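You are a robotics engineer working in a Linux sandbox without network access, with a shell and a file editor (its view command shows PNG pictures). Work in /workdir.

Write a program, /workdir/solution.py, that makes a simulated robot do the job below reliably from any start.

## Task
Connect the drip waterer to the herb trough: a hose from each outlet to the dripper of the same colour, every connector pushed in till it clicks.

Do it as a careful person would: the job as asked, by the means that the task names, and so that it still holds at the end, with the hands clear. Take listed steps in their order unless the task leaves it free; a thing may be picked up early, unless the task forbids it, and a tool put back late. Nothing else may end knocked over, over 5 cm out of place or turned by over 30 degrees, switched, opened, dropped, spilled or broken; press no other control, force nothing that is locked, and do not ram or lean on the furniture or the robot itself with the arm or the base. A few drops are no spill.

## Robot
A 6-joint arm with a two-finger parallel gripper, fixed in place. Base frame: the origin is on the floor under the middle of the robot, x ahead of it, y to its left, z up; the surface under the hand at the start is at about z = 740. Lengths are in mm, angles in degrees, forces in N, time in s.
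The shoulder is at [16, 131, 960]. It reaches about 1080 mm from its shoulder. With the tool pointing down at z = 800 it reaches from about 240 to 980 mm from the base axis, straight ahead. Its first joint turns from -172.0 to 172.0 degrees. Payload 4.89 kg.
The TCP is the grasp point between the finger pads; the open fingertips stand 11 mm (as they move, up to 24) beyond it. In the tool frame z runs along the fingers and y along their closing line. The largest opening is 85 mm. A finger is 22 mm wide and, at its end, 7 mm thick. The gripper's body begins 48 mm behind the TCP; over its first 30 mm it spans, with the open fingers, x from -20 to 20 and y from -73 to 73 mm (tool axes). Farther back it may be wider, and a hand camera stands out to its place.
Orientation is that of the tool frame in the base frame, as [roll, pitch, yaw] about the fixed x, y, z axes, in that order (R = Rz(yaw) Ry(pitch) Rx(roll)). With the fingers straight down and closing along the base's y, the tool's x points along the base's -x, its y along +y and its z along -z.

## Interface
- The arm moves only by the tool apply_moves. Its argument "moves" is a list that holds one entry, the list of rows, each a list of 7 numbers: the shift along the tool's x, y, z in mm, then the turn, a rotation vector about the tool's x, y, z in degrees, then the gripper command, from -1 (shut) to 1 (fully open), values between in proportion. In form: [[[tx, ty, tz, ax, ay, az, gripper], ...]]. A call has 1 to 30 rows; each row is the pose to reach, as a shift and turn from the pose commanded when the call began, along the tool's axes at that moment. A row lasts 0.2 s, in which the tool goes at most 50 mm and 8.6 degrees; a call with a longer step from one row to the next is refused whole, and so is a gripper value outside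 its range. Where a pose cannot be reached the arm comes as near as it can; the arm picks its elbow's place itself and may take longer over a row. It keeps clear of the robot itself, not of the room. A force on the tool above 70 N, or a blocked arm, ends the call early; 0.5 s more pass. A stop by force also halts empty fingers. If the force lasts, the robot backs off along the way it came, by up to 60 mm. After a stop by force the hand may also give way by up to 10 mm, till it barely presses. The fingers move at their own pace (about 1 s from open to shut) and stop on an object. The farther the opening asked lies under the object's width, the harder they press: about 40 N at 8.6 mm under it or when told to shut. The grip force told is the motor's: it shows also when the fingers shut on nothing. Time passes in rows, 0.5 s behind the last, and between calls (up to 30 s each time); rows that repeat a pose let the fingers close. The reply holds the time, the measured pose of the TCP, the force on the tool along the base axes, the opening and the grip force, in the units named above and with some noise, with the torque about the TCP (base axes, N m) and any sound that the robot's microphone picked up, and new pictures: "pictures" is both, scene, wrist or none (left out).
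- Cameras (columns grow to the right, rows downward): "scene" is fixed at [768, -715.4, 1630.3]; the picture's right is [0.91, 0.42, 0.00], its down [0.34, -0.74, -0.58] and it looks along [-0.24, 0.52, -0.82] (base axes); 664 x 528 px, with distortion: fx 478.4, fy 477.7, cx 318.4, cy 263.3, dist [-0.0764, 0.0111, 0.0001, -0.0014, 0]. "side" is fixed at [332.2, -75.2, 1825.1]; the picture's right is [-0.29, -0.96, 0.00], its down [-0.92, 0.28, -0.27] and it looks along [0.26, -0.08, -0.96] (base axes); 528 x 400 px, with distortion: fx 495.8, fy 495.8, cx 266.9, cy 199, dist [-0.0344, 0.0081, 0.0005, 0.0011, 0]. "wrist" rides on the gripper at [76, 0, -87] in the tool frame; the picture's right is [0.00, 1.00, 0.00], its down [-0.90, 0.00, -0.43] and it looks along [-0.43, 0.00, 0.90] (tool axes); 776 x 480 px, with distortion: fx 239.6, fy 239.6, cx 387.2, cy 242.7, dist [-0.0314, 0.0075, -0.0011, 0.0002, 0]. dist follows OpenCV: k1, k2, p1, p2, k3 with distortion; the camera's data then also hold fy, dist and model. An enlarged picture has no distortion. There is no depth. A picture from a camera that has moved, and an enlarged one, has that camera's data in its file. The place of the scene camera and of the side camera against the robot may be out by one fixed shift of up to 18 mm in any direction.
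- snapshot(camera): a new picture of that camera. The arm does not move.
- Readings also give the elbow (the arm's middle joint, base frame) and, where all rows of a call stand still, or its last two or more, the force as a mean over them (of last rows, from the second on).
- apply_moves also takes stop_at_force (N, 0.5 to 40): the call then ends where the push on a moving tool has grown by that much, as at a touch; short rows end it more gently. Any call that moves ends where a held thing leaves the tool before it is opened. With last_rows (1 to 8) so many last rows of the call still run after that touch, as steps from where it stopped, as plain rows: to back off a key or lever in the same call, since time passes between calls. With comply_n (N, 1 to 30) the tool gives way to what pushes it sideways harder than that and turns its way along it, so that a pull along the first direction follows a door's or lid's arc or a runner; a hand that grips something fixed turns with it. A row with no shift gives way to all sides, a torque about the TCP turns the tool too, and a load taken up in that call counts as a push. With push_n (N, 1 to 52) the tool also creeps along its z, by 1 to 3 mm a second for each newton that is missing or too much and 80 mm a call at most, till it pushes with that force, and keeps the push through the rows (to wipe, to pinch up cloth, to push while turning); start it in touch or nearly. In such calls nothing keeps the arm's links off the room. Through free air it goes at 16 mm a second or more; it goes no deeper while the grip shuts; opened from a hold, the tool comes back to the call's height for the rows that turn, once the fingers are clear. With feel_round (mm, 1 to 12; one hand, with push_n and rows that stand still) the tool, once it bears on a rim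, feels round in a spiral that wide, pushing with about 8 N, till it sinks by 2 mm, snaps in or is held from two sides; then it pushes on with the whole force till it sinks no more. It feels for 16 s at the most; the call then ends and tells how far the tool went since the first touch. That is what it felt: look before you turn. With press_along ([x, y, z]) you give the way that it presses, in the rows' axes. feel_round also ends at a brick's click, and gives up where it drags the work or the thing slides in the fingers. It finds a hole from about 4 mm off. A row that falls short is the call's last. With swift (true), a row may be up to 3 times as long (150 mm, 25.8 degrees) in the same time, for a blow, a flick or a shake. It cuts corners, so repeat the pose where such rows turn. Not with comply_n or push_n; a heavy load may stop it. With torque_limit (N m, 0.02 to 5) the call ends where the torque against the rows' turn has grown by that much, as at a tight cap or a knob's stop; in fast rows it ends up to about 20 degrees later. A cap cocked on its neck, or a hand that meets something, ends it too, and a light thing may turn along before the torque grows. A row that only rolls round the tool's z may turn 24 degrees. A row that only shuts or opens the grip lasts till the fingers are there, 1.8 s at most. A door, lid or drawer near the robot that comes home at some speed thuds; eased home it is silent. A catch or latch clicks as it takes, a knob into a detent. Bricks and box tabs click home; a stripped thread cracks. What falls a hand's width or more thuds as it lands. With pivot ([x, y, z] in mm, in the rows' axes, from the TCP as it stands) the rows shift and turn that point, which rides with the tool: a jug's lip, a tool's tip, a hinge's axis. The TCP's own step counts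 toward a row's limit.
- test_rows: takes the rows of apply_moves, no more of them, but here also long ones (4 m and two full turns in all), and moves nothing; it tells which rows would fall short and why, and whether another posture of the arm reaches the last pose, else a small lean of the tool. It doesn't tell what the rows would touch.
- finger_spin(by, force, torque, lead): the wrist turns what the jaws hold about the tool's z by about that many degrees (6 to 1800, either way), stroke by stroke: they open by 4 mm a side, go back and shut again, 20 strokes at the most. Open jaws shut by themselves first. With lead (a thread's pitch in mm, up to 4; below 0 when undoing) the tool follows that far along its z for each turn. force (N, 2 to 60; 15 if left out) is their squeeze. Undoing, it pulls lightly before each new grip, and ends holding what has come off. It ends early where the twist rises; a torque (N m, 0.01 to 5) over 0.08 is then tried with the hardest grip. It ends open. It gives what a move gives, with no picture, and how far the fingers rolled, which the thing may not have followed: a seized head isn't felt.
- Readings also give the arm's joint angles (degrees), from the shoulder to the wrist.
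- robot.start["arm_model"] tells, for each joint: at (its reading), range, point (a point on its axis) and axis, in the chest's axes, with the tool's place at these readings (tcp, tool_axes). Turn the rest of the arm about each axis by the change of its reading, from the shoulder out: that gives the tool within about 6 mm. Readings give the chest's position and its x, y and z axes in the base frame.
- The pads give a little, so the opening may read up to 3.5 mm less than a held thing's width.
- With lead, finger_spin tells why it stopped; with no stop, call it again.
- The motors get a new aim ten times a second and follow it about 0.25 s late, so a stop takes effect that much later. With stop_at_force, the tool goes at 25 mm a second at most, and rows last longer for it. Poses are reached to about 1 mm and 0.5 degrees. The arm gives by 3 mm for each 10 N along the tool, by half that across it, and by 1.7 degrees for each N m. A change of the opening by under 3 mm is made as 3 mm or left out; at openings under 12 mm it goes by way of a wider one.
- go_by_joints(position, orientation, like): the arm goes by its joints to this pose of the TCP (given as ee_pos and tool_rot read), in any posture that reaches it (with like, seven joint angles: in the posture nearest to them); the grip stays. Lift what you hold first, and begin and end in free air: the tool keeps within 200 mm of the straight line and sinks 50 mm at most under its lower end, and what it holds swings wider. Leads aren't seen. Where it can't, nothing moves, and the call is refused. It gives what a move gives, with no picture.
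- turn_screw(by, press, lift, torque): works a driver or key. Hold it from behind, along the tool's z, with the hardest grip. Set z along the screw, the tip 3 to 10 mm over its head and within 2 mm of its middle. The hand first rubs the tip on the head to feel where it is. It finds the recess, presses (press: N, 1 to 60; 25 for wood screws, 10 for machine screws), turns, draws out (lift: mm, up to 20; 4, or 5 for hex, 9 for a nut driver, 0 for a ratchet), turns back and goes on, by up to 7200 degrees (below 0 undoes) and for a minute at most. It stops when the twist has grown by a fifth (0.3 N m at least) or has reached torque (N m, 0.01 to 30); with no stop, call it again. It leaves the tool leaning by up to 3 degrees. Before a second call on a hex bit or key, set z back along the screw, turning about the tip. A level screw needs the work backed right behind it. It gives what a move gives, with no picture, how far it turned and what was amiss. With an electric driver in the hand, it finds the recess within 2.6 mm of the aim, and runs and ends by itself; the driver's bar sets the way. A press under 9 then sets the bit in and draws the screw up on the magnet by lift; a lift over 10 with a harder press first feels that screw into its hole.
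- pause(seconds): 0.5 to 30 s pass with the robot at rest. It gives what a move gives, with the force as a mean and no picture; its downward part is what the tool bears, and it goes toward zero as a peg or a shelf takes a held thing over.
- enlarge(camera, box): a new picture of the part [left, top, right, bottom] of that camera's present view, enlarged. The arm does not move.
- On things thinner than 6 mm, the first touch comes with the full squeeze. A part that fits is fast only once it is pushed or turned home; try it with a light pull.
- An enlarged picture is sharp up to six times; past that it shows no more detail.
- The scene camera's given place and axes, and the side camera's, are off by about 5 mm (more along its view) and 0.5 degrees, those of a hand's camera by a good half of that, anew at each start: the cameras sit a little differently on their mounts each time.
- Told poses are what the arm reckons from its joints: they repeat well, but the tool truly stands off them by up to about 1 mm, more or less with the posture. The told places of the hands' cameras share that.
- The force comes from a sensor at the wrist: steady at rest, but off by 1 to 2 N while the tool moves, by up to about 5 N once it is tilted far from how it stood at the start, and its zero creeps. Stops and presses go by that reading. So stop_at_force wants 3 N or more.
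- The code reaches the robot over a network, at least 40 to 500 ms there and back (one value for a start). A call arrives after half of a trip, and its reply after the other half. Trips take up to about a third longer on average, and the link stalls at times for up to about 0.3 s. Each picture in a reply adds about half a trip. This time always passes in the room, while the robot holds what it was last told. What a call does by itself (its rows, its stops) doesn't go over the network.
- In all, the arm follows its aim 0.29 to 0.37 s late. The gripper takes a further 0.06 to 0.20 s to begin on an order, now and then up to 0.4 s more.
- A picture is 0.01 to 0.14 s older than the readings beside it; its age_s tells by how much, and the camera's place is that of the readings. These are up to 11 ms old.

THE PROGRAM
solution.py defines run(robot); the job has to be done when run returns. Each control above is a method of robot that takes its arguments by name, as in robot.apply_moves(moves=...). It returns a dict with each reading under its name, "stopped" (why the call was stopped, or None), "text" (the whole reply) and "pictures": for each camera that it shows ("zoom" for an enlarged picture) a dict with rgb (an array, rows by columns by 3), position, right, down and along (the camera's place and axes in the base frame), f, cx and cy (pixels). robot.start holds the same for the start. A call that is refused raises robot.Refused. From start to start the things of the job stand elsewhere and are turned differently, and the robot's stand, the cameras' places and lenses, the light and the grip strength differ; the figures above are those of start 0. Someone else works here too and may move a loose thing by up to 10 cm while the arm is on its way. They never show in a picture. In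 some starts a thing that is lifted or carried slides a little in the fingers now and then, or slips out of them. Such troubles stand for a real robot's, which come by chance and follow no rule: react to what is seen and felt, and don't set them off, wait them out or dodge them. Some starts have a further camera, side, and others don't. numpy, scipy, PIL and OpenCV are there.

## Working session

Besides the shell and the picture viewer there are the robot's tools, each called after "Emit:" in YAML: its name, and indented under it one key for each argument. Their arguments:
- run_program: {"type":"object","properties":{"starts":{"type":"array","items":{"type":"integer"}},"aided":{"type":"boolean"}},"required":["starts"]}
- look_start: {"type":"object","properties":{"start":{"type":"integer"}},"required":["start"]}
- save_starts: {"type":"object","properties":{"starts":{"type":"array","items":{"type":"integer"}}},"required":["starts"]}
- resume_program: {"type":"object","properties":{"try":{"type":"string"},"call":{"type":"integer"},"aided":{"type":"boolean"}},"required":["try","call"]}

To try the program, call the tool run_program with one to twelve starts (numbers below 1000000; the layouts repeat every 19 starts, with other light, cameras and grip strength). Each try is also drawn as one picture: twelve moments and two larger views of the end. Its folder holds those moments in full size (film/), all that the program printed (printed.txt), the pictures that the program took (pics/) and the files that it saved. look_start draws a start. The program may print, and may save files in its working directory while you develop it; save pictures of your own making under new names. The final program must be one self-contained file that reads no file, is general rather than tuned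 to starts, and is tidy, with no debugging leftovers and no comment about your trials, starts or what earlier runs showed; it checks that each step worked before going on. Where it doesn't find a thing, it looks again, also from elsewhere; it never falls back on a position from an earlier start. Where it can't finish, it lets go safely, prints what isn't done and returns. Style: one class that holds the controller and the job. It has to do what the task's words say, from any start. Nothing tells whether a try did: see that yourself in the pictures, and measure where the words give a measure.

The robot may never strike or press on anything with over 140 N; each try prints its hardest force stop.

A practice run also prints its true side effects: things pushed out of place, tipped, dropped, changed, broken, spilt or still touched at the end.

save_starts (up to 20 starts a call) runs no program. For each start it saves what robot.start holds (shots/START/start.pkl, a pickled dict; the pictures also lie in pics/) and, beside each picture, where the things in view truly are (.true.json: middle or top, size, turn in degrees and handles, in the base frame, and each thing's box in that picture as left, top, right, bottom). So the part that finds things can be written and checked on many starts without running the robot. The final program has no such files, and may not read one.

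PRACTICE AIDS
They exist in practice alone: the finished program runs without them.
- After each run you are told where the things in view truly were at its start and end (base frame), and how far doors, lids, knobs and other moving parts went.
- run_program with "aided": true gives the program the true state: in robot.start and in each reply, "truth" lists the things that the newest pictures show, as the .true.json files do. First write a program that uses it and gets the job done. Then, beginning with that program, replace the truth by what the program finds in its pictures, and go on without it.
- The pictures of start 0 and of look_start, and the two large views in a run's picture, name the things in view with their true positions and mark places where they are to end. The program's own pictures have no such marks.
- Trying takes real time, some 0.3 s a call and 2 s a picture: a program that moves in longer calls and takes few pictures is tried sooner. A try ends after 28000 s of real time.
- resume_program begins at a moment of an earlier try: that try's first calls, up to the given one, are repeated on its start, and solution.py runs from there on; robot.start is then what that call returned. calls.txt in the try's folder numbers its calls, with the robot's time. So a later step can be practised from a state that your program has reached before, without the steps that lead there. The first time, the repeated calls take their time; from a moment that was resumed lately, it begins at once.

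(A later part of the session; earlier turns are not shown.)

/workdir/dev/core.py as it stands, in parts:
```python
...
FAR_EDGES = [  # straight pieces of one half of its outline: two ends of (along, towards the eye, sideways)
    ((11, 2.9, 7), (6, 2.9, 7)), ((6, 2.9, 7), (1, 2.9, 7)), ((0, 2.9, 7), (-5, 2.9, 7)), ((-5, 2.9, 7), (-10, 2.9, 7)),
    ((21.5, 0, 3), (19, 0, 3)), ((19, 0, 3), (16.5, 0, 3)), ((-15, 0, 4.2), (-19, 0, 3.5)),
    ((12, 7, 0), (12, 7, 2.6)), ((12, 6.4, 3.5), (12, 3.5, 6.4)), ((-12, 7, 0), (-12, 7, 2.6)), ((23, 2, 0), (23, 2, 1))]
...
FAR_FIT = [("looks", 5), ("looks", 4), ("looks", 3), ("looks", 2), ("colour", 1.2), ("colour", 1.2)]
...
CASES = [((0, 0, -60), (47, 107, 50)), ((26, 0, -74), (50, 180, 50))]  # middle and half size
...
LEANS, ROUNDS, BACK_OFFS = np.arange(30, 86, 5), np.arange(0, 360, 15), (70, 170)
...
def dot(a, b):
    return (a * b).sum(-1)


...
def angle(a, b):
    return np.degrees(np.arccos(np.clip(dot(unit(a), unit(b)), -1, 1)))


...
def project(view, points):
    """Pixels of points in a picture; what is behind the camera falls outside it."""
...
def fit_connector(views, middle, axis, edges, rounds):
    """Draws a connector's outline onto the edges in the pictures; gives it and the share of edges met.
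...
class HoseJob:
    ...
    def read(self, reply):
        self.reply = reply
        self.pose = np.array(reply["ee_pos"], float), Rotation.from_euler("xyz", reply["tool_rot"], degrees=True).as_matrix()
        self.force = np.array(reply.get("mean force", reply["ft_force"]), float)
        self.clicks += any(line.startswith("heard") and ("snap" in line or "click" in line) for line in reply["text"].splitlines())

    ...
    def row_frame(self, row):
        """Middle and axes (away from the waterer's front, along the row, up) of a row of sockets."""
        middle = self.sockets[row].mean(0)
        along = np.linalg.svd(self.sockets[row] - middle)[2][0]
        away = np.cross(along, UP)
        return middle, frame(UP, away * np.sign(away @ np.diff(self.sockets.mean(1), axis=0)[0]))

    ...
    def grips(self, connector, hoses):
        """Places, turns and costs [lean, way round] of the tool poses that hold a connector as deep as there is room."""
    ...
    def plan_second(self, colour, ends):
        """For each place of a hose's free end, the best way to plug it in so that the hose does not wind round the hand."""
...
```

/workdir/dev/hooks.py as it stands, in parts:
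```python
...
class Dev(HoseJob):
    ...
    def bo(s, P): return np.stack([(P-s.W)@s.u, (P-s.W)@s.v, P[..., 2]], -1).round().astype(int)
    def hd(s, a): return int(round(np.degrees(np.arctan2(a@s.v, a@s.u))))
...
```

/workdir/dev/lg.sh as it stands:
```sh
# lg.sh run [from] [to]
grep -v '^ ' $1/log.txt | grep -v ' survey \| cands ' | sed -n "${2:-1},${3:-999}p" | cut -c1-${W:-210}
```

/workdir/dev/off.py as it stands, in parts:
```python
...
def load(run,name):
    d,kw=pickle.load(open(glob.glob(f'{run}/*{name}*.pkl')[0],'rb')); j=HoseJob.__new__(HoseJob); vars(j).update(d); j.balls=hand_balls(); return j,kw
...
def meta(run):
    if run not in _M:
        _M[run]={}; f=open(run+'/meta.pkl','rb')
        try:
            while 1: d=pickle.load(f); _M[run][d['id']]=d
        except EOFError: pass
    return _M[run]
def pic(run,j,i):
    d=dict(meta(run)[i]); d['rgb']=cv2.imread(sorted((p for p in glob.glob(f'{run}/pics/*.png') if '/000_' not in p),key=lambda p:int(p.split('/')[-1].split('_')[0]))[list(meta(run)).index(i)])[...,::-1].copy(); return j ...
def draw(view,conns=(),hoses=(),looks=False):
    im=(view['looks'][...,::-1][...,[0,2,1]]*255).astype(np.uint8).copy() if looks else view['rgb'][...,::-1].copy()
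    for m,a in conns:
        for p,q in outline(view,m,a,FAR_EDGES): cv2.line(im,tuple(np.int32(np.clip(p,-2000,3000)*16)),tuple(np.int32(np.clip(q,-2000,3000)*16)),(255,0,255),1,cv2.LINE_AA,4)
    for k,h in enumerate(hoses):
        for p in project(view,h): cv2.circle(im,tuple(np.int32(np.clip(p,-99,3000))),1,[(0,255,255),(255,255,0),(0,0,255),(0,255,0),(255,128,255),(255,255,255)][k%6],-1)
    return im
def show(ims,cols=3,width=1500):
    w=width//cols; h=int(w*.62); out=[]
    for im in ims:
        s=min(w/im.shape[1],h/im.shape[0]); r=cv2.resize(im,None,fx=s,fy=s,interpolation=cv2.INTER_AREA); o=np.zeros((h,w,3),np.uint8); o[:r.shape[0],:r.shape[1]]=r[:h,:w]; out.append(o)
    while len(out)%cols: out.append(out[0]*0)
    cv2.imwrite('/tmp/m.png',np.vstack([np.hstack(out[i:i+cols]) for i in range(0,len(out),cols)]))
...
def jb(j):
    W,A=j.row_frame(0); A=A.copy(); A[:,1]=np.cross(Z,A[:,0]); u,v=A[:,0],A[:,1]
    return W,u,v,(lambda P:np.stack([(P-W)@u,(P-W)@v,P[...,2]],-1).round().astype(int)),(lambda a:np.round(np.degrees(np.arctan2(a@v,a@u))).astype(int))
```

```bash
cd /workdir; for r in runs/014_*; do echo $r; W=170 sh dev/lg.sh $r | grep 'PLAN\|TROUBLE\|STOP\|LAY\|END\|CLICK after [0-9][0-9]' | sed 's/^#\([0-9]*\) t[0-9]* /\1 /; s/PLAN1 //; s/PLAN2 [a-z]* [OD] from/   >/; s/  */ /g; s/lean /l/; s/cost /c/; s/detour /d/; s/from //; s/ 75[0-9]\]/]/' | paste -sd'|' | cut -c1-1700; done
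```

```text
runs/014_start57
78 yellow D [-29 245] l35 g 180 h -62 land [ 113 -122] d0 c57|107 CLICK after 11 calls|138 > [ 130 -128 826] l35 g -22 h -47 c12|162 CLICK after 10 calls|192 blue D [ -29 -220] l35 g -180 h -2 land [ 182 -208] d0 c32|223 CLICK after 11 calls|254 > [ 185 -207 774] l35 g 54 h -2 c15|280 CLICK after 11 calls|310 purple O [ -28 -309 760] l45 g -180 h -2 land [ 20 -148] d0 c36|340 CLICK after 10 calls|371 > [ 29 -152 775] l35 g 15 h -32 c49|398 CLICK after 11 calls|428 red O [-29 365] l35 g 180 h -2 land [ 24 146] d0 c32|460 CLICK after 10 calls|490 > [ 33 151 774] l35 g -25 h -62 c13|526 CLICK after 18 calls|557 green D [-28 285] l35 g 180 h -17 land [202 197] d0 c33|590 CLICK after 11 calls|620 > [209 189 774] l35 g -105 h -2 c26|659 CLICK after 20 calls|689 END 10 5 cpu 247
runs/014_start59
79 yellow D [-29 245] l45 g 180 h -56 land [ 101 -137] d40 c72|108 CLICK after 12 calls|139 > [ 113 -140 774] l35 g -34 h -56 c10|164 CLICK after 11 calls|194 blue D [ -28 -220] l70 g -180 h 4 land [ 188 -205] d0 c63|226 CLICK after 11 calls|257 > [ 189 -204 773] l50 g 43 h -26 c36|285 CLICK after 11 calls|332 LAY [ -28 -310] -> [ -25 -215 758] True [ -41 -310 778]|332 TROUBLE a loose end had to be laid in a better place|439 purple O [ -26 -216] l70 g 166 h -11 land [ 9 -150] d0 c47|470 CLICK after 10 calls|501 > [ 13 -152 774] l35 g 20 h -26 c50|528 CLICK after 11 calls|558 red O [-27 363 762] l50 g -180 h -11 land [ 35 141] d0 c37|590 CLICK after 11 calls|620 > [ 40 142 774] l35 g -42 h -56 c18|649 CLICK after 11 calls|679 green D [-28 285] l45 g 180 h -11 land [196 201] d0 c41|710 CLICK after 11 calls|741 > [192 203 774] l35 g -71 h 4 c19|770 CLICK after 12 calls|801 END 10 5 cpu 271
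runs/014_start60
78 yellow D [-29 245] l35 g -180 h -62 land [ 113 -121] d0 c63|107 CLICK after 11 calls|137 > [ 124 -136 775] l35 g 22 h -47 c19|165 CLICK after 11 calls|195 blue D [ -29 -220] l35 g 180 h -2 land [ 181 -207] d0 c29|227 CLICK after 11 calls|258 > [ 175 -208 774] l35 g 55 h -2 c15|284 CLICK after 10 calls|315 purple O [ -29 -310] l35 g 180 h -2 land [ 21 -148] d0 c34|346 CLICK after 10 calls|376 > [ 31 -153 774] l35 g 15 h -32 c50|403 CLICK after 11 calls|434 red O [-29 365] l35 g 180 h -2 land [ 25 146] d0 c40|465 CLICK after 11 calls|495 > [ 26 151 774] l35 g -21 h -62 c16|524 CLICK after 11 calls|555 green D [-29 285] l45 g 180 h -17 land [202 197] d0 c66|588 CLICK after 12 calls|636 LAY [206 191 774] -> [ 50 165 774] True [224 207 845]|636 TROUBLE a loose end had to be laid in a better place|690 > [170 196 771] l40 g -105 h -2 c30|717 CLICK after 10 calls|748 END 10 3 cpu 265
runs/014_start62
79 yellow D [-28 245] l35 g 179 h -58 land [ 117 -125] d0 c60|107 CLICK after 11 calls|138 > [ 125 -133 775] l35 g 16 h -58 c16|166 CLICK after 11 calls|196 blue D [ -28 -220] l65 g 180 h 2 land [ 186 -206] d0 c48|228 CLICK after 11 calls|278 LAY [ 205 -197 771] -> [ 50 -165 774] True [ 204 -217 844]|278 TROUBLE a loose end had to be laid in a better place|346 LAY [ 157 -195 772] -> [ 50 -165 772] True [ 179 -217 839]|346 TROUBLE a loose end had to be laid in a better place|398 > [ 174 -209 774] l35 g 54 h -13 c16|424 CLICK after 11 calls|455 purple O [ -29 -310] l75 g -180 h 2 land [ 26 -146] d0 c56|487 CLICK after 10 calls|517 > [ 40 -143 775] l35 g 40 h -28 c57|555 CLICK after 21 calls|585 red O [-28 365] l45 g 180 h -13 land [ 37 140] d0 c38|617 CLICK after 11 calls|648 > [ 41 143 775] l35 g -48 h -58 c13|675 CLICK after 11 calls|705 green D [-28 285] l45 g 180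 h -13 land [198 200] d0 c38|738 CLICK after 12 calls|768 > [207 194 775] l35 g -100 h 2 c26|798 CLICK after 11 calls|830 END 10 5 cpu 288
runs/014_start64
74 yellow D [-28 245] l35 g 180 h -60 land [ 97 -133] d40 c62|102 CLICK after 10 calls|133 > [ 116 -139 774] l35 g 20 h -75 c11|160 CLICK after 10 calls|190 blue D [ -28 -220] l35 g -180 h 0 land [ 184 -207] d0 c25|221 CLICK after 10 calls|251 > [ 192 -202 774] l35 g 70 h 75 c24|305 purple O [ -28 -310] l35 g 180 h 60 land [ 74 -125] d64 c115|369 > [ 62 -126 775] l35 g 97 h -30 c60|409 CLICK after 20 calls|439 red O [-28 365] l40 g 180 h -45 land [ 78 125] d40 c63|501 > [ 74 125 774] l35 g -73 h -60 c12|525 CLICK after 10 calls|556 green D [-28 285] l35 g 180 h 0 land [184 207] d0 c34|563 TROUBLE a connector is no longer where it was seen|619 green D [-27 299] l40 g 173 h 0 land [184 207] d0 c43|650 CLICK after 10 calls|680 > [187 207 774] l35 g -43 h 90 c38|740 END 10 3 cpu 272
runs/014_start65
78 yellow D [-28 245] l35 g -180 h -48 land [ 112 -145] d40 c62|107 CLICK after 11 calls|137 > [ 124 -146 774] l35 g 17 h -63 c10|164 CLICK after 10 calls|195 blue D [ -28 -221] l45 g -180 h -3 land [ 181 -208] d0 c39|226 CLICK after 11 calls|256 > [ 185 -208 775] l35 g 38 h -3 c16|281 CLICK after 10 calls|311 purple O [ -28 -311] l55 g -180 h -3 land [ 20 -148] d0 c45|342 CLICK after 10 calls|373 > [ 27 -150 774] l35 g 28 h -33 c51|401 CLICK after 11 calls|431 red O [-28 365] l40 g 180 h -3 land [ 26 146] d0 c37|462 CLICK after 10 calls|493 > [ 33 146 774] l35 g -44 h -63 c12|520 CLICK after 11 calls|550 green D [-28 285] l35 g -180 h -18 land [203 197] d0 c41|584 CLICK after 11 calls|631 LAY [220 188 774] -> [ 50 165 773] True [240 200 846]|631 TROUBLE a loose end had to be laid in a better place|698 LAY [172 189 771] -> [ 50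 165 770] True [211 204 832]|698 TROUBLE a loose end had to be laid in a better place|749 > [185 211 772] l35 g -119 h 12 c20|778 CLICK after 10 calls|808 END 10 5 cpu 275
runs/014_start66
75 STOP in travel<look_from<survey [ 2 -444 1116] [-0.1 0.3 -0.5] ow 10 (row 10: joint 3 at its end (1 is at the sho|78 yellow D [-29 245] l35 g 180 h -55 land [ 103 -138] d40 c62|107 CLICK after 11 calls|138 > [ 108 -134 775] l35 g -30 h -55 c7|163 CLICK after 11 calls|193 blue D [ -28 -220] l45 g -180 h 5 land [ 189 -205] d0 c41|225 CLICK after 12 calls|255 > [ 200 -199 775] l50 g 51 h -25 c44|283 CLICK after 11 calls|330 LAY [ -28 -309] -> [ -25 -215 759] True [ -16 -309 779]|330 TROUBLE a loose end had to be laid in a better place|422 LAY [ -27 -214] -> [ -25 -165 759] True [ -14 -217 779]|422 TROUBLE a loose end had to be laid in a better place|497 purple O [ -26 -165 760] l45 g 155 h -10 land [ 10 -150] d0 c31|528 CLICK after 11 calls|557 > [ 25 -147 775] l30 g 22 h -25 c54|586 CLICK after 12 calls|616 red O [-28 364 760] l35 g 180 h -10 land [ 34 141] d0 c31|648 CLICK after 11 calls|679 > [ 34 142 775] l35 g -36 h -55 c13|709 CLICK after 12 calls|740 green D [-28 285 760] l35 g 180 h -10 land [195 201] d0 c36|772 CLICK after 11 calls|803 > [196 198 775] l35 g -79 h 5 c23|833 CLICK after 11 calls|863 END 10 5 cpu 312
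runs/014_start68
79 yellow D [-28 245] l50 g 179 h -58 land [ 116 -125] d0 c69|110 CLICK after 12 calls|140 > [ 123 -133 775] l35 g 18 h -43 c14|167 CLICK after 11 calls|198 blue D [ -30 -220] l55 g 180 h 2 land [ 186 -206] d0 c50|230 CLICK after 12 calls|261 > [ 183 -204 775] l35 g 61 h -13 c18|290 CLICK after 11 calls|320 purple O [ -29 -310] l65 g -180 h 2 land [ 25 -146] d0 c48|353 CLICK after 11 calls|385 > [ 38 -145 774] l35 g 32 h -28 c47|415 CLICK after 12 calls|445 red O [-28 365] l50 g 180 h -13 land [ 37 140] d0 c47|476 CLICK after 11 calls|507 > [ 40 143 774] l35 g -29 h -58 c22|535 CLICK after 11 calls|565 green D [-28 285] l55 g 180 h -13 land [198 200] d0 c47|599 CLICK after 12 calls|629 > [196 202 774] l35 g -78 h 2 c20|658 CLICK after 11 calls|689 END 10 5 cpu 232
runs/014_start70
78 yellow D [-28 245 760] l35 g -180 h -65 land [ 92 -128] d40 c64|108 CLICK after 12 calls|138 > [ 102 -136 775] l30 g -49 h -50 c12|164 CLICK after 11 calls|194 blue D [ -29 -219] l65 g 180 h -5 land [ 178 -208] d0 c57|227 CLICK after 12 calls|258 > [ 177 -207 775] l35 g 46 h -5 c21|284 CLICK after 12 calls|315 purple O [ -29 -309] l75 g -180 h -5 land [ 17 -148] d0 c56|346 CLICK after 10 calls|377 > [ 20 -151 775] l35 g 21 h -20 c45|406 CLICK after 13 calls|437 red O [-28 365] l35 g 180 h -5 land [ 28 144] d0 c34|469 CLICK after 11 calls|499 > [ 31 146 775] l35 g -45 h -65 c12|528 CLICK after 12 calls|558 green D [-28 285 760] l40 g 180 h -5 land [188 205] d0 c35|592 CLICK after 12 calls|623 > [190 203 775] l35 g -67 h -5 c21|652 CLICK after 12 calls|683 END 10 5 cpu 237
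runs/014_start74
78 yellow D [-28 246] l35 g -180 h -57 land [ 118 -126] d0 c62|107 CLICK after 11 calls|138 > [ 127 -135 773] l35 g 19 h -57 c22|165 CLICK after 10 calls|195 blue D [ -29 -220] l45 g -180 h -12 land [ 170 -210] d0 c37|227 CLICK after 11 calls|258 > [ 184 -208 773] l35 g 42 h -27 c18|286 CLICK after 10 calls|316 purple O [ -29 -310] l80 g 180 h 63 land [ 76 -121] d64 c117|324 STOP in go<pinch<take [ -20 -308 786] [-0.3 -0.3 0.5] stopped in row 15: the force on the tool changed b|324 TROUBLE the fingers met something beside a hose|430 purple O [ -28 -320] l55 g -175 h 78 land [ 92 -117] d100 c118|492 > [ 76 -105 773] l40 g 91 h -27 c76|523 CLICK after 11 calls|553 red O [-27 365] l35 g 180 h -12 land [ 37 141] d0 c36|585 CLICK after 10 calls|615 > [ 38 143 772] l35 g -31 h -57 c15|624 STOP in go<pinch<take [ 34 148 794] [-1.3 0.7 1.8] stopped in row 15: the force on the tool changed b|653 CLICK after 20 calls|683 green D [-27 285] l35 g 180 h -12 land [197 201] d0 c37|715 CLICK after 11 calls|746 > [209 194 772] l35 g -99 h -12 c27|775 CLICK after 10 calls|807 END 10 5 cpu 281
```

View /workdir/runs/014_start64/film.png

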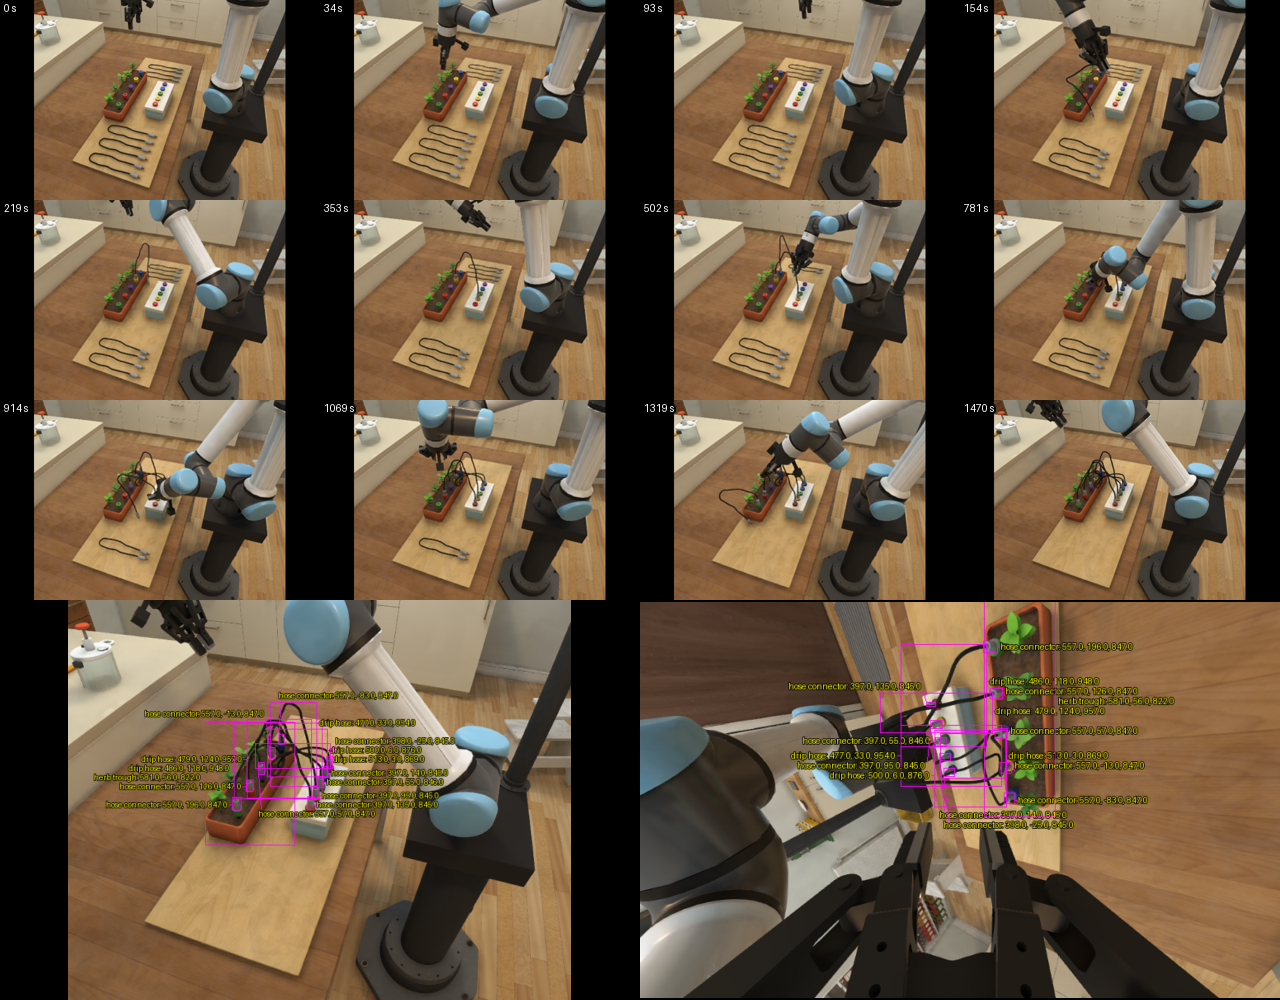

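```bash
cd /workdir; cat dev/t14.py; ls runs/014_start64/*survey* | tail -3; ls runs/014_start60/*plan2* runs/014_start62/*plan2* runs/014_start65/*plan2*; OMP_NUM_THREADS=1 python3 dev/t14.py 014_start64 0740
```

```text
exec(open('/workdir/dev/off.py').read())
run,n=sys.argv[1:3]; run='runs/'+run
j,kw=load(run,n+'_survey'); k=int(sys.argv[3]) if len(sys.argv)>3 else -1
vs=[pic(run,j,i) for i in kw['views'][k]]
show([draw(v,hoses=list(j.hoses.values()) if len(sys.argv)>4 else []) for v in vs],3,1500)
runs/014_start64/0619_survey.pkl
runs/014_start64/0680_survey.pkl
runs/014_start64/0740_survey.pkl
runs/014_start60/0137_plan2.pkl
runs/014_start60/0258_plan2.pkl
runs/014_start60/0376_plan2.pkl
runs/014_start60/0495_plan2.pkl
runs/014_start60/0619_plan2.pkl
runs/014_start60/0690_plan2.pkl
runs/014_start62/0138_plan2.pkl
runs/014_start62/0260_plan2.pkl
runs/014_start62/0329_plan2.pkl
runs/014_start62/0398_plan2.pkl
runs/014_start62/0517_plan2.pkl
runs/014_start62/0648_plan2.pkl
runs/014_start62/0768_plan2.pkl
runs/014_start65/0137_plan2.pkl
runs/014_start65/0256_plan2.pkl
runs/014_start65/0373_plan2.pkl
runs/014_start65/0493_plan2.pkl
runs/014_start65/0614_plan2.pkl
runs/014_start65/0682_plan2.pkl
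runs/014_start65/0749_plan2.pkl
```

View /tmp/m.png

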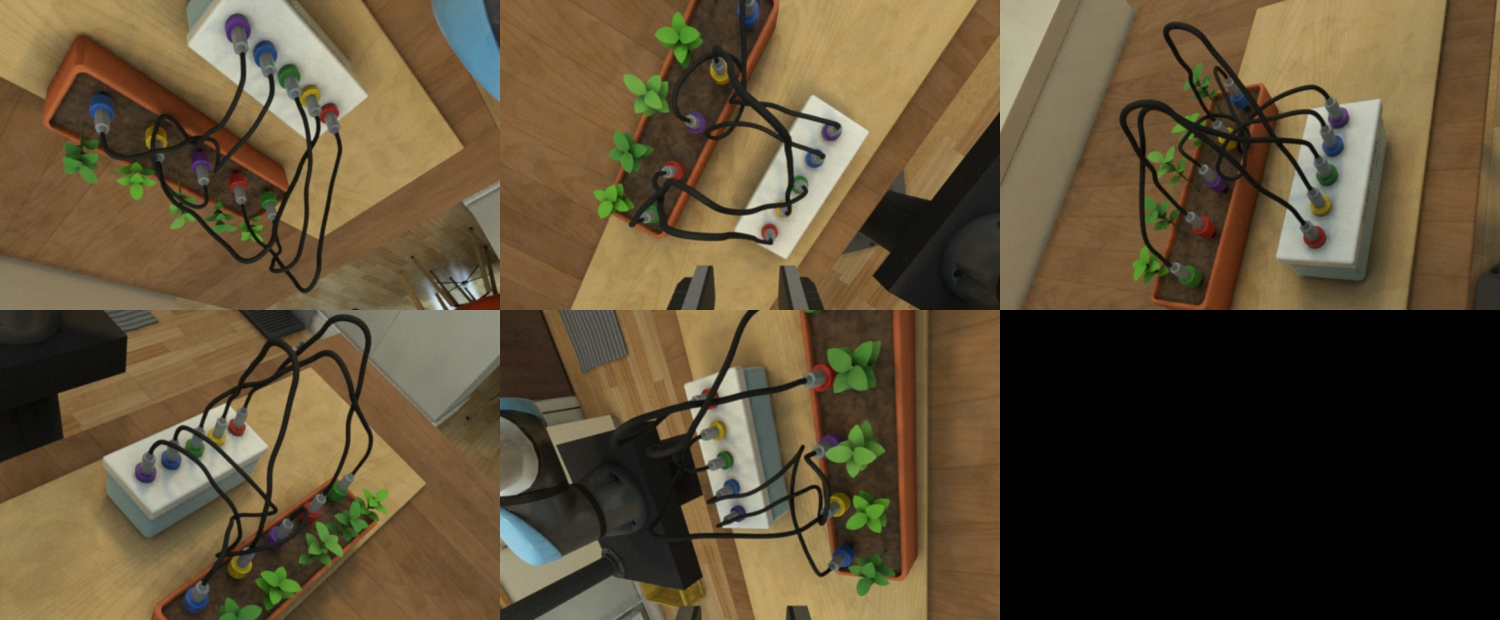

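```bash
cd /workdir; cat > dev/t16.py <<'E'
exec(open('/workdir/dev/off.py').read())
for run,n in zip(sys.argv[1::2],sys.argv[2::2]):
    j,kw=load('runs/'+run,n+'_plan2'); W,u,v,bo,hd=jb(j); c=kw['colour']; con,hose=kw['ends'][0]
    print(run,'B',bo(con[0]),'tilt %.0f'%angle(con[1],-Z),'dir',hd(con[1]),'plan %.0f'%j.plan_second(c,kw['ends'])[0].cost)
    others=j.others(c); g=j.grips(con,others+[hose[6:]]); H=hd(g[1][0,:,:,2]-dot(g[1][0,:,:,2],con[1])[:,None]*con[1]); o=np.argsort(H); o=o[np.isfinite(g[2].min(0))[o]]
    print('    ',' '.join('%4d'%h for h in H[o]))
    for l in range(len(LEANS)):
        if np.isfinite(g[2][l]).any(): print('%4d'%LEANS[l],' '.join('%4.0f'%k for k in g[2][l][o]))
E
OMP_NUM_THREADS=1 python3 dev/t16.py 014_start60 0619 014_start62 0260 014_start62 0329 014_start65 0614 014_start65 0682 014_start66 0255
```

```text
014_start60 B [206 192 774] tilt 20 dir -154 plan inf
     
014_start62 B [ 205 -197  771] tilt 15 dir 127 plan inf
     
014_start62 B [ 157 -195  772] tilt 31 dir 146 plan inf
     
014_start65 B [221 187 774] tilt 19 dir -169 plan inf
     
014_start65 B [172 188 771] tilt 40 dir -169 plan inf
     
014_start66 B [ 200 -198  775] tilt 16 dir 128 plan 44
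       38
  50   22
  55   23
```

```bash
cd /workdir; cat > dev/t17.py <<'E'
exec(open('/workdir/dev/off.py').read())
ims=[]
for run,n in (('014_start60','0619'),('014_start62','0260')):
    run='runs/'+run; j,kw=load(run,n+'_survey'); m,A=j.row_frame(1); c,h=map(np.array,CASES[1])
    for i in kw['views'][1]:
        v=pic(run,j,i); im=v['rgb'][...,::-1].copy()
        for z,ins,col in ((-24,0,(0,255,0)),(-87,0,(255,0,255)),(-87,10,(255,255,0))):
            P=np.array([[c[0]+a*(h[0]-ins),b*(h[1]-ins),z] for a,b in ((1,1),(1,-1),(-1,-1),(-1,1),(1,1))]); P=np.concatenate([np.linspace(p,q,60) for p,q in zip(P,P[1:])])
            for p in project(v,m+P@A.T): cv2.circle(im,tuple(np.int32(np.clip(p,-99,3000))),1,col,-1)
        ims.append(im)
show(ims[:9],3,1650)
E
OMP_NUM_THREADS=1 python3 dev/t17.py; grep -o '"name": "herb trough"[^}]*' shots/0/pics/*scene*.true.json shots/0/*.true.json 2>/dev/null | head -2
```

```text
(no output)
```

View /tmp/m.png

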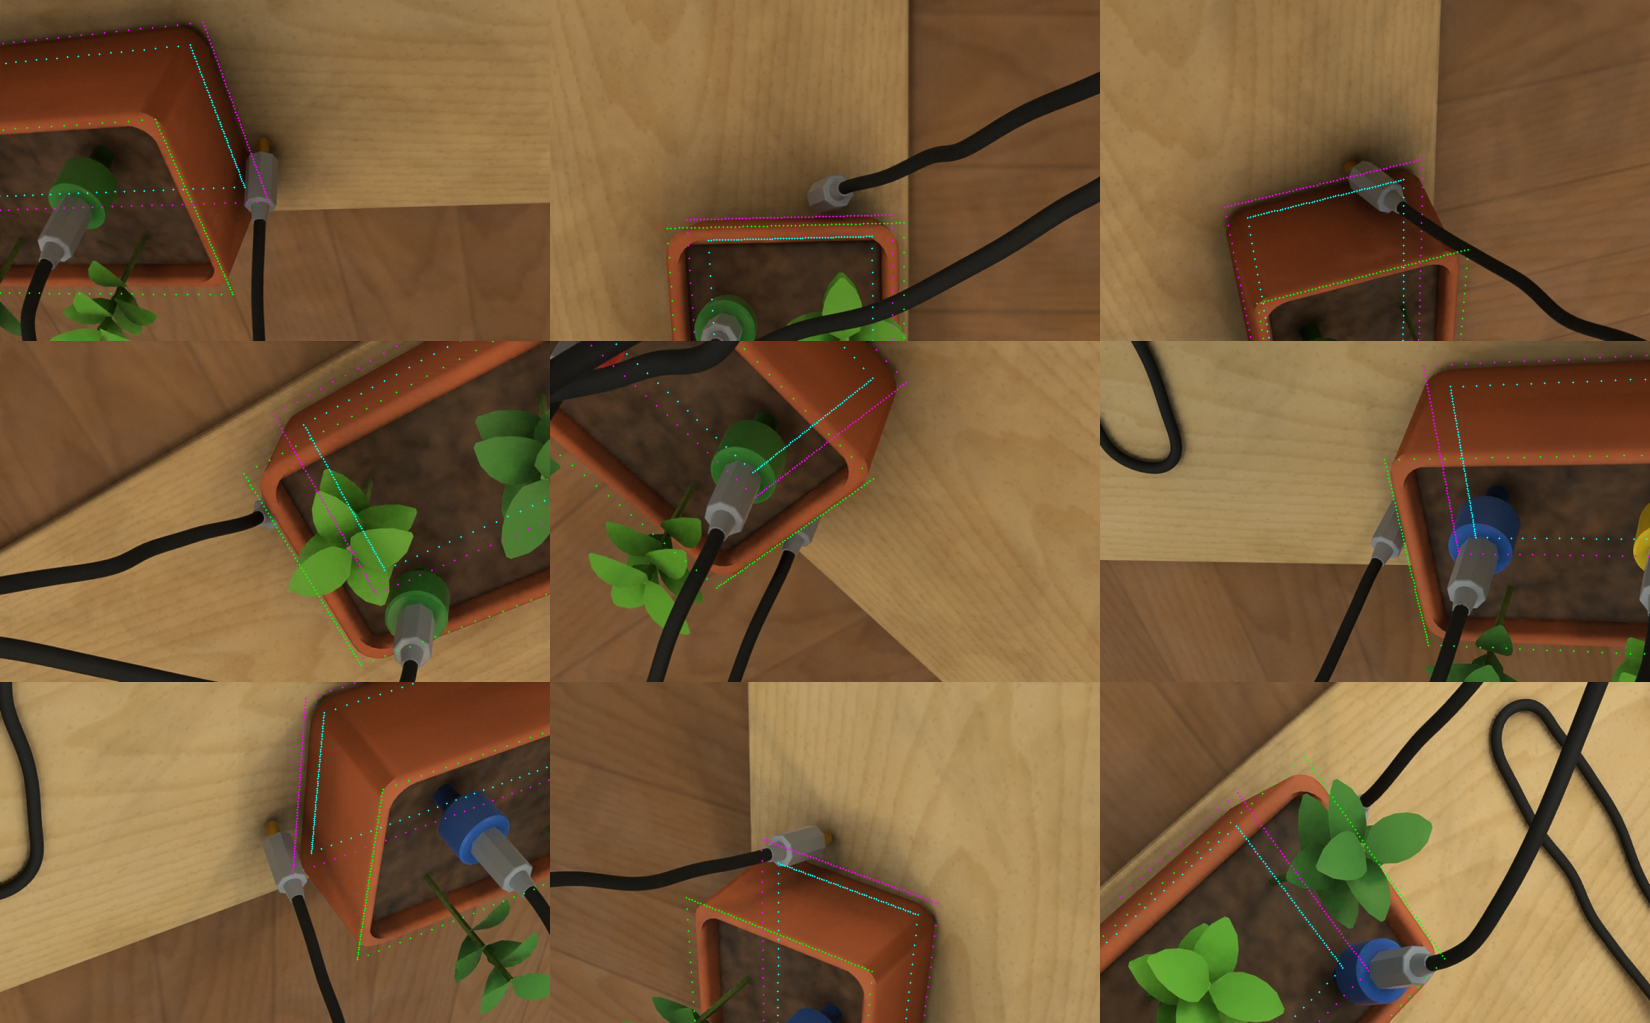

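```bash
cd /workdir; grep -n 'spares' runs/014_start74/log.txt | cut -c1-330; awk '/^#316 /,/^#324 .*TROUBLE/' runs/014_start74/log.txt | cut -c1-260; ls runs/014_start74/*approach*; cat > dev/t18.py <<'E'
exec(open('/workdir/dev/off.py').read())
ims=[]
for run,n in zip(sys.argv[1::2],sys.argv[2::2]):
    run='runs/'+run; j,kw=load(run,n+'_approach'); W,u,v_,bo,hd=jb(j); v=pic(run,j,kw['pic'])
    cs=[c for c,h in j.spares if np.linalg.norm(c[0]-kw['target'])<1]
    if not cs:
        f=[p for p in sorted(glob.glob(run+'/*plan2.pkl')) if p.split('/')[-1][:4]<n][-1]; cs=[pickle.load(open(f,'rb'))[1]['ends'][0][0]]
    fit,met=fit_connector([v],*cs[0],FAR_EDGES,FAR_FIT); print(bo(cs[0][0]),bo(fit[0]),met,'tcp',bo(j.pose[0]))
    tr=[t for t in meta(run)[kw['pic']]['truth'] or [] if t['name']=='hose connector']; print([bo(np.array(t['centre'])).tolist() for t in tr])
    ims+=[draw(v,[cs[0]]),draw(v,[fit])]
show(ims,2,1300)
E
OMP_NUM_THREADS=1 python3 dev/t18.py 014_start74 $(ls runs/014_start74/*approach* | sed -n 5p | xargs basename | cut -c1-4) 014_start74 $(ls runs/014_start74/*approach* | sed -n 9p | xargs basename | cut -c1-4)
```

```text
41:#53 t67 spares [(-28, 366, 757, 408), (-28, 326, 757, 408), (-27, 406, 756, 408), (-28, 286, 757, 408), (-28, 246, 757, 408), (-28, 205, 756, 408)]
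59:#78 t108 spares [(-28, 366, 757, 408), (-28, 326, 757, 408), (-27, 406, 756, 408), (-28, 286, 757, 408), (-28, 246, 757, 408), (-28, 205, 756, 408), (-29, -350, 757, 408), (-29, -310, 757, 408), (-29, -220, 757, 408), (-29, -260, 757, 408)]
426:#379 t693 spares [(-27, 285, 757, 408), (-27, 326, 758, 408), (-27, 405, 757, 408), (-27, 365, 756, 408)]
445:#405 t735 spares [(-27, 285, 757, 408), (-27, 326, 758, 408), (-27, 405, 757, 408), (-27, 365, 756, 408), (-28, -320, 757, 408)]
463:#430 t766 spares [(-27, 285, 757, 408), (-27, 326, 758, 408), (-27, 405, 757, 408), (-27, 365, 756, 408), (-28, -320, 757, 408)]
#316 t571 survey [ 81   0 881] 5
  bare #295 0 1 filled True 0.00
  bare #300 0 1 filled True 0.00
  bare #305 0 1 filled True 0.00
  bare #310 0 1 filled True 0.00
  bare #315 0 1 filled True 0.00
  bare #296 0 1 filled True 0.00
  bare #301 0 1 filled True 0.00
  bare #306 0 1 filled True 0.00
  bare #311 0 1 filled True 0.00
  bare #316 0 1 filled True 0.00
  bare #295 0 3 filled True 0.00
  bare #300 0 3 filled True 0.00
  bare #305 0 3 filled True 0.00
  bare #310 0 3 filled True 0.00
  bare #315 0 3 filled True 0.00
  bare #296 0 3 filled True 0.00
  bare #301 0 3 filled True 0.00
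  bare #306 0 3 filled True 0.00
  bare #311 0 3 filled True 0.00
  bare #316 0 3 filled True 0.00
  bare #295 1 1 filled True 0.00
  bare #300 1 1 filled True 0.00
  bare #305 1 1 filled True 0.00
  bare #310 1 1 filled True 0.00
  bare #315 1 1 filled True 0.00
  bare #296 1 1 filled True 0.00
  bare #301 1 1 filled True 0.00
  bare #306 1 1 filled True 0.00
  bare #311 1 1 filled True 0.00
  bare #316 1 1 filled True 0.00
  bare #295 1 3 filled True 0.04
  bare #300 1 3 filled True 0.29
  bare #305 1 3 filled True 0.04
  bare #310 1 3 filled True 0.00
  bare #315 1 3 filled True 0.00
  bare #296 1 3 filled True 0.00
  bare #301 1 3 filled True 0.00
  bare #306 1 3 filled True 0.00
  bare #311 1 3 filled True 0.00
  bare #316 1 3 filled True 0.00
#316 t571 inspect [[0, 1, 0, 1, 0], [0, 1, 0, 1, 0]] [0 1 0 1 0] {1: (408, 90, -77, 1029), 3: (408, 73, -31, 1032)}
  sockets [[ 218.9 -553.8  834.7]
 [ 326.1 -673.8  836.9]] [-1.4 -1.8  2.5 -0.1  0.1  0.3]
#316 t571 PLAN1 purple O from [ -29 -310  757] lean 80 g 180 h 63 land [  76 -121] detour 64 cost 117
  .#317 t598.6 p [  60.3 -694.3 1193.4] F [-1.09, -0.29, -1.64] w 30.4 q [-110   46    0   17   37   63 -130] 
  .#318 t601.4 p [ -19.4 -752.9 1085.6] F [-0.1, -0.5, 1.2] w 30.4 q [-104   42    0   39   76   98  -55] 
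  .#319 t603.0 p [ -19.  -752.6  945. ] F [-0.4, 0.2, 0.3] w 30.4 q [-104   43    0   58   96   98  -55] 
  .#320 t607.7 p [ -19.1 -752.5  845.6] F [0.1, -0.3, 0.8] w 30.4 q [-104   48    0   66  108   98  -55] 
  .#321 t608.6 p [ -19.1 -752.5  845.7] F [-0.06, -0.23, 0.99] w 30.4 q [-104   47    0   66  108   98  -55] 
  .#322 t609.7 p [ -19.1 -752.5  845.7] F [-0.03, -0.23, 1.03] w 30.4 q [-104   48    0   66  108   98  -55] 
   #324 t613.6 p [ -24.2 -743.9  785.6] F [-0.3, -0.3, 0.5] w 30.4 q [-104   50    0   70  115   98  -56] ["stopped in row 15: the force on the tool changed by as much as was asked; the commanded pose now lies on the row's line, as far along as the tool got"]
#324 t614 STOP in go<pinch<take [ -20 -308  786] [-0.3 -0.3  0.5] stopped in row 15: the force on the tool changed b
#324 t614 TROUBLE the fingers met something beside a hose
runs/014_start74/0085_approach.pkl
runs/014_start74/0145_approach.pkl
runs/014_start74/0202_approach.pkl
runs/014_start74/0266_approach.pkl
runs/014_start74/0323_approach.pkl
runs/014_start74/0437_approach.pkl
runs/014_start74/0499_approach.pkl
runs/014_start74/0561_approach.pkl
runs/014_start74/0623_approach.pkl
runs/014_start74/0690_approach.pkl
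runs/014_start74/0754_approach.pkl
[ -28 -310  757] [ -28 -307  754] 0.7272727272727273 tcp [ -10 -310  846]
[[-31, 405, 757], [-31, 365, 757], [-30, 325, 757], [-31, 285, 757], [160, -70, 847], [-1, 40, 845], [160, -140, 847], [-1, -40, 845], [-30, -322, 757], [-31, -350, 757]]
[ 37 144 772] [ 33 145 778] 1.0 tcp [ 12 159 857]
[[36, 143, 771], [-1, 79, 845], [-31, 325, 757], [-32, 285, 757], [159, -70, 847], [-1, 40, 845], [159, -140, 847], [-2, -40, 845], [-1, -80, 845], [159, 0, 847]]
```

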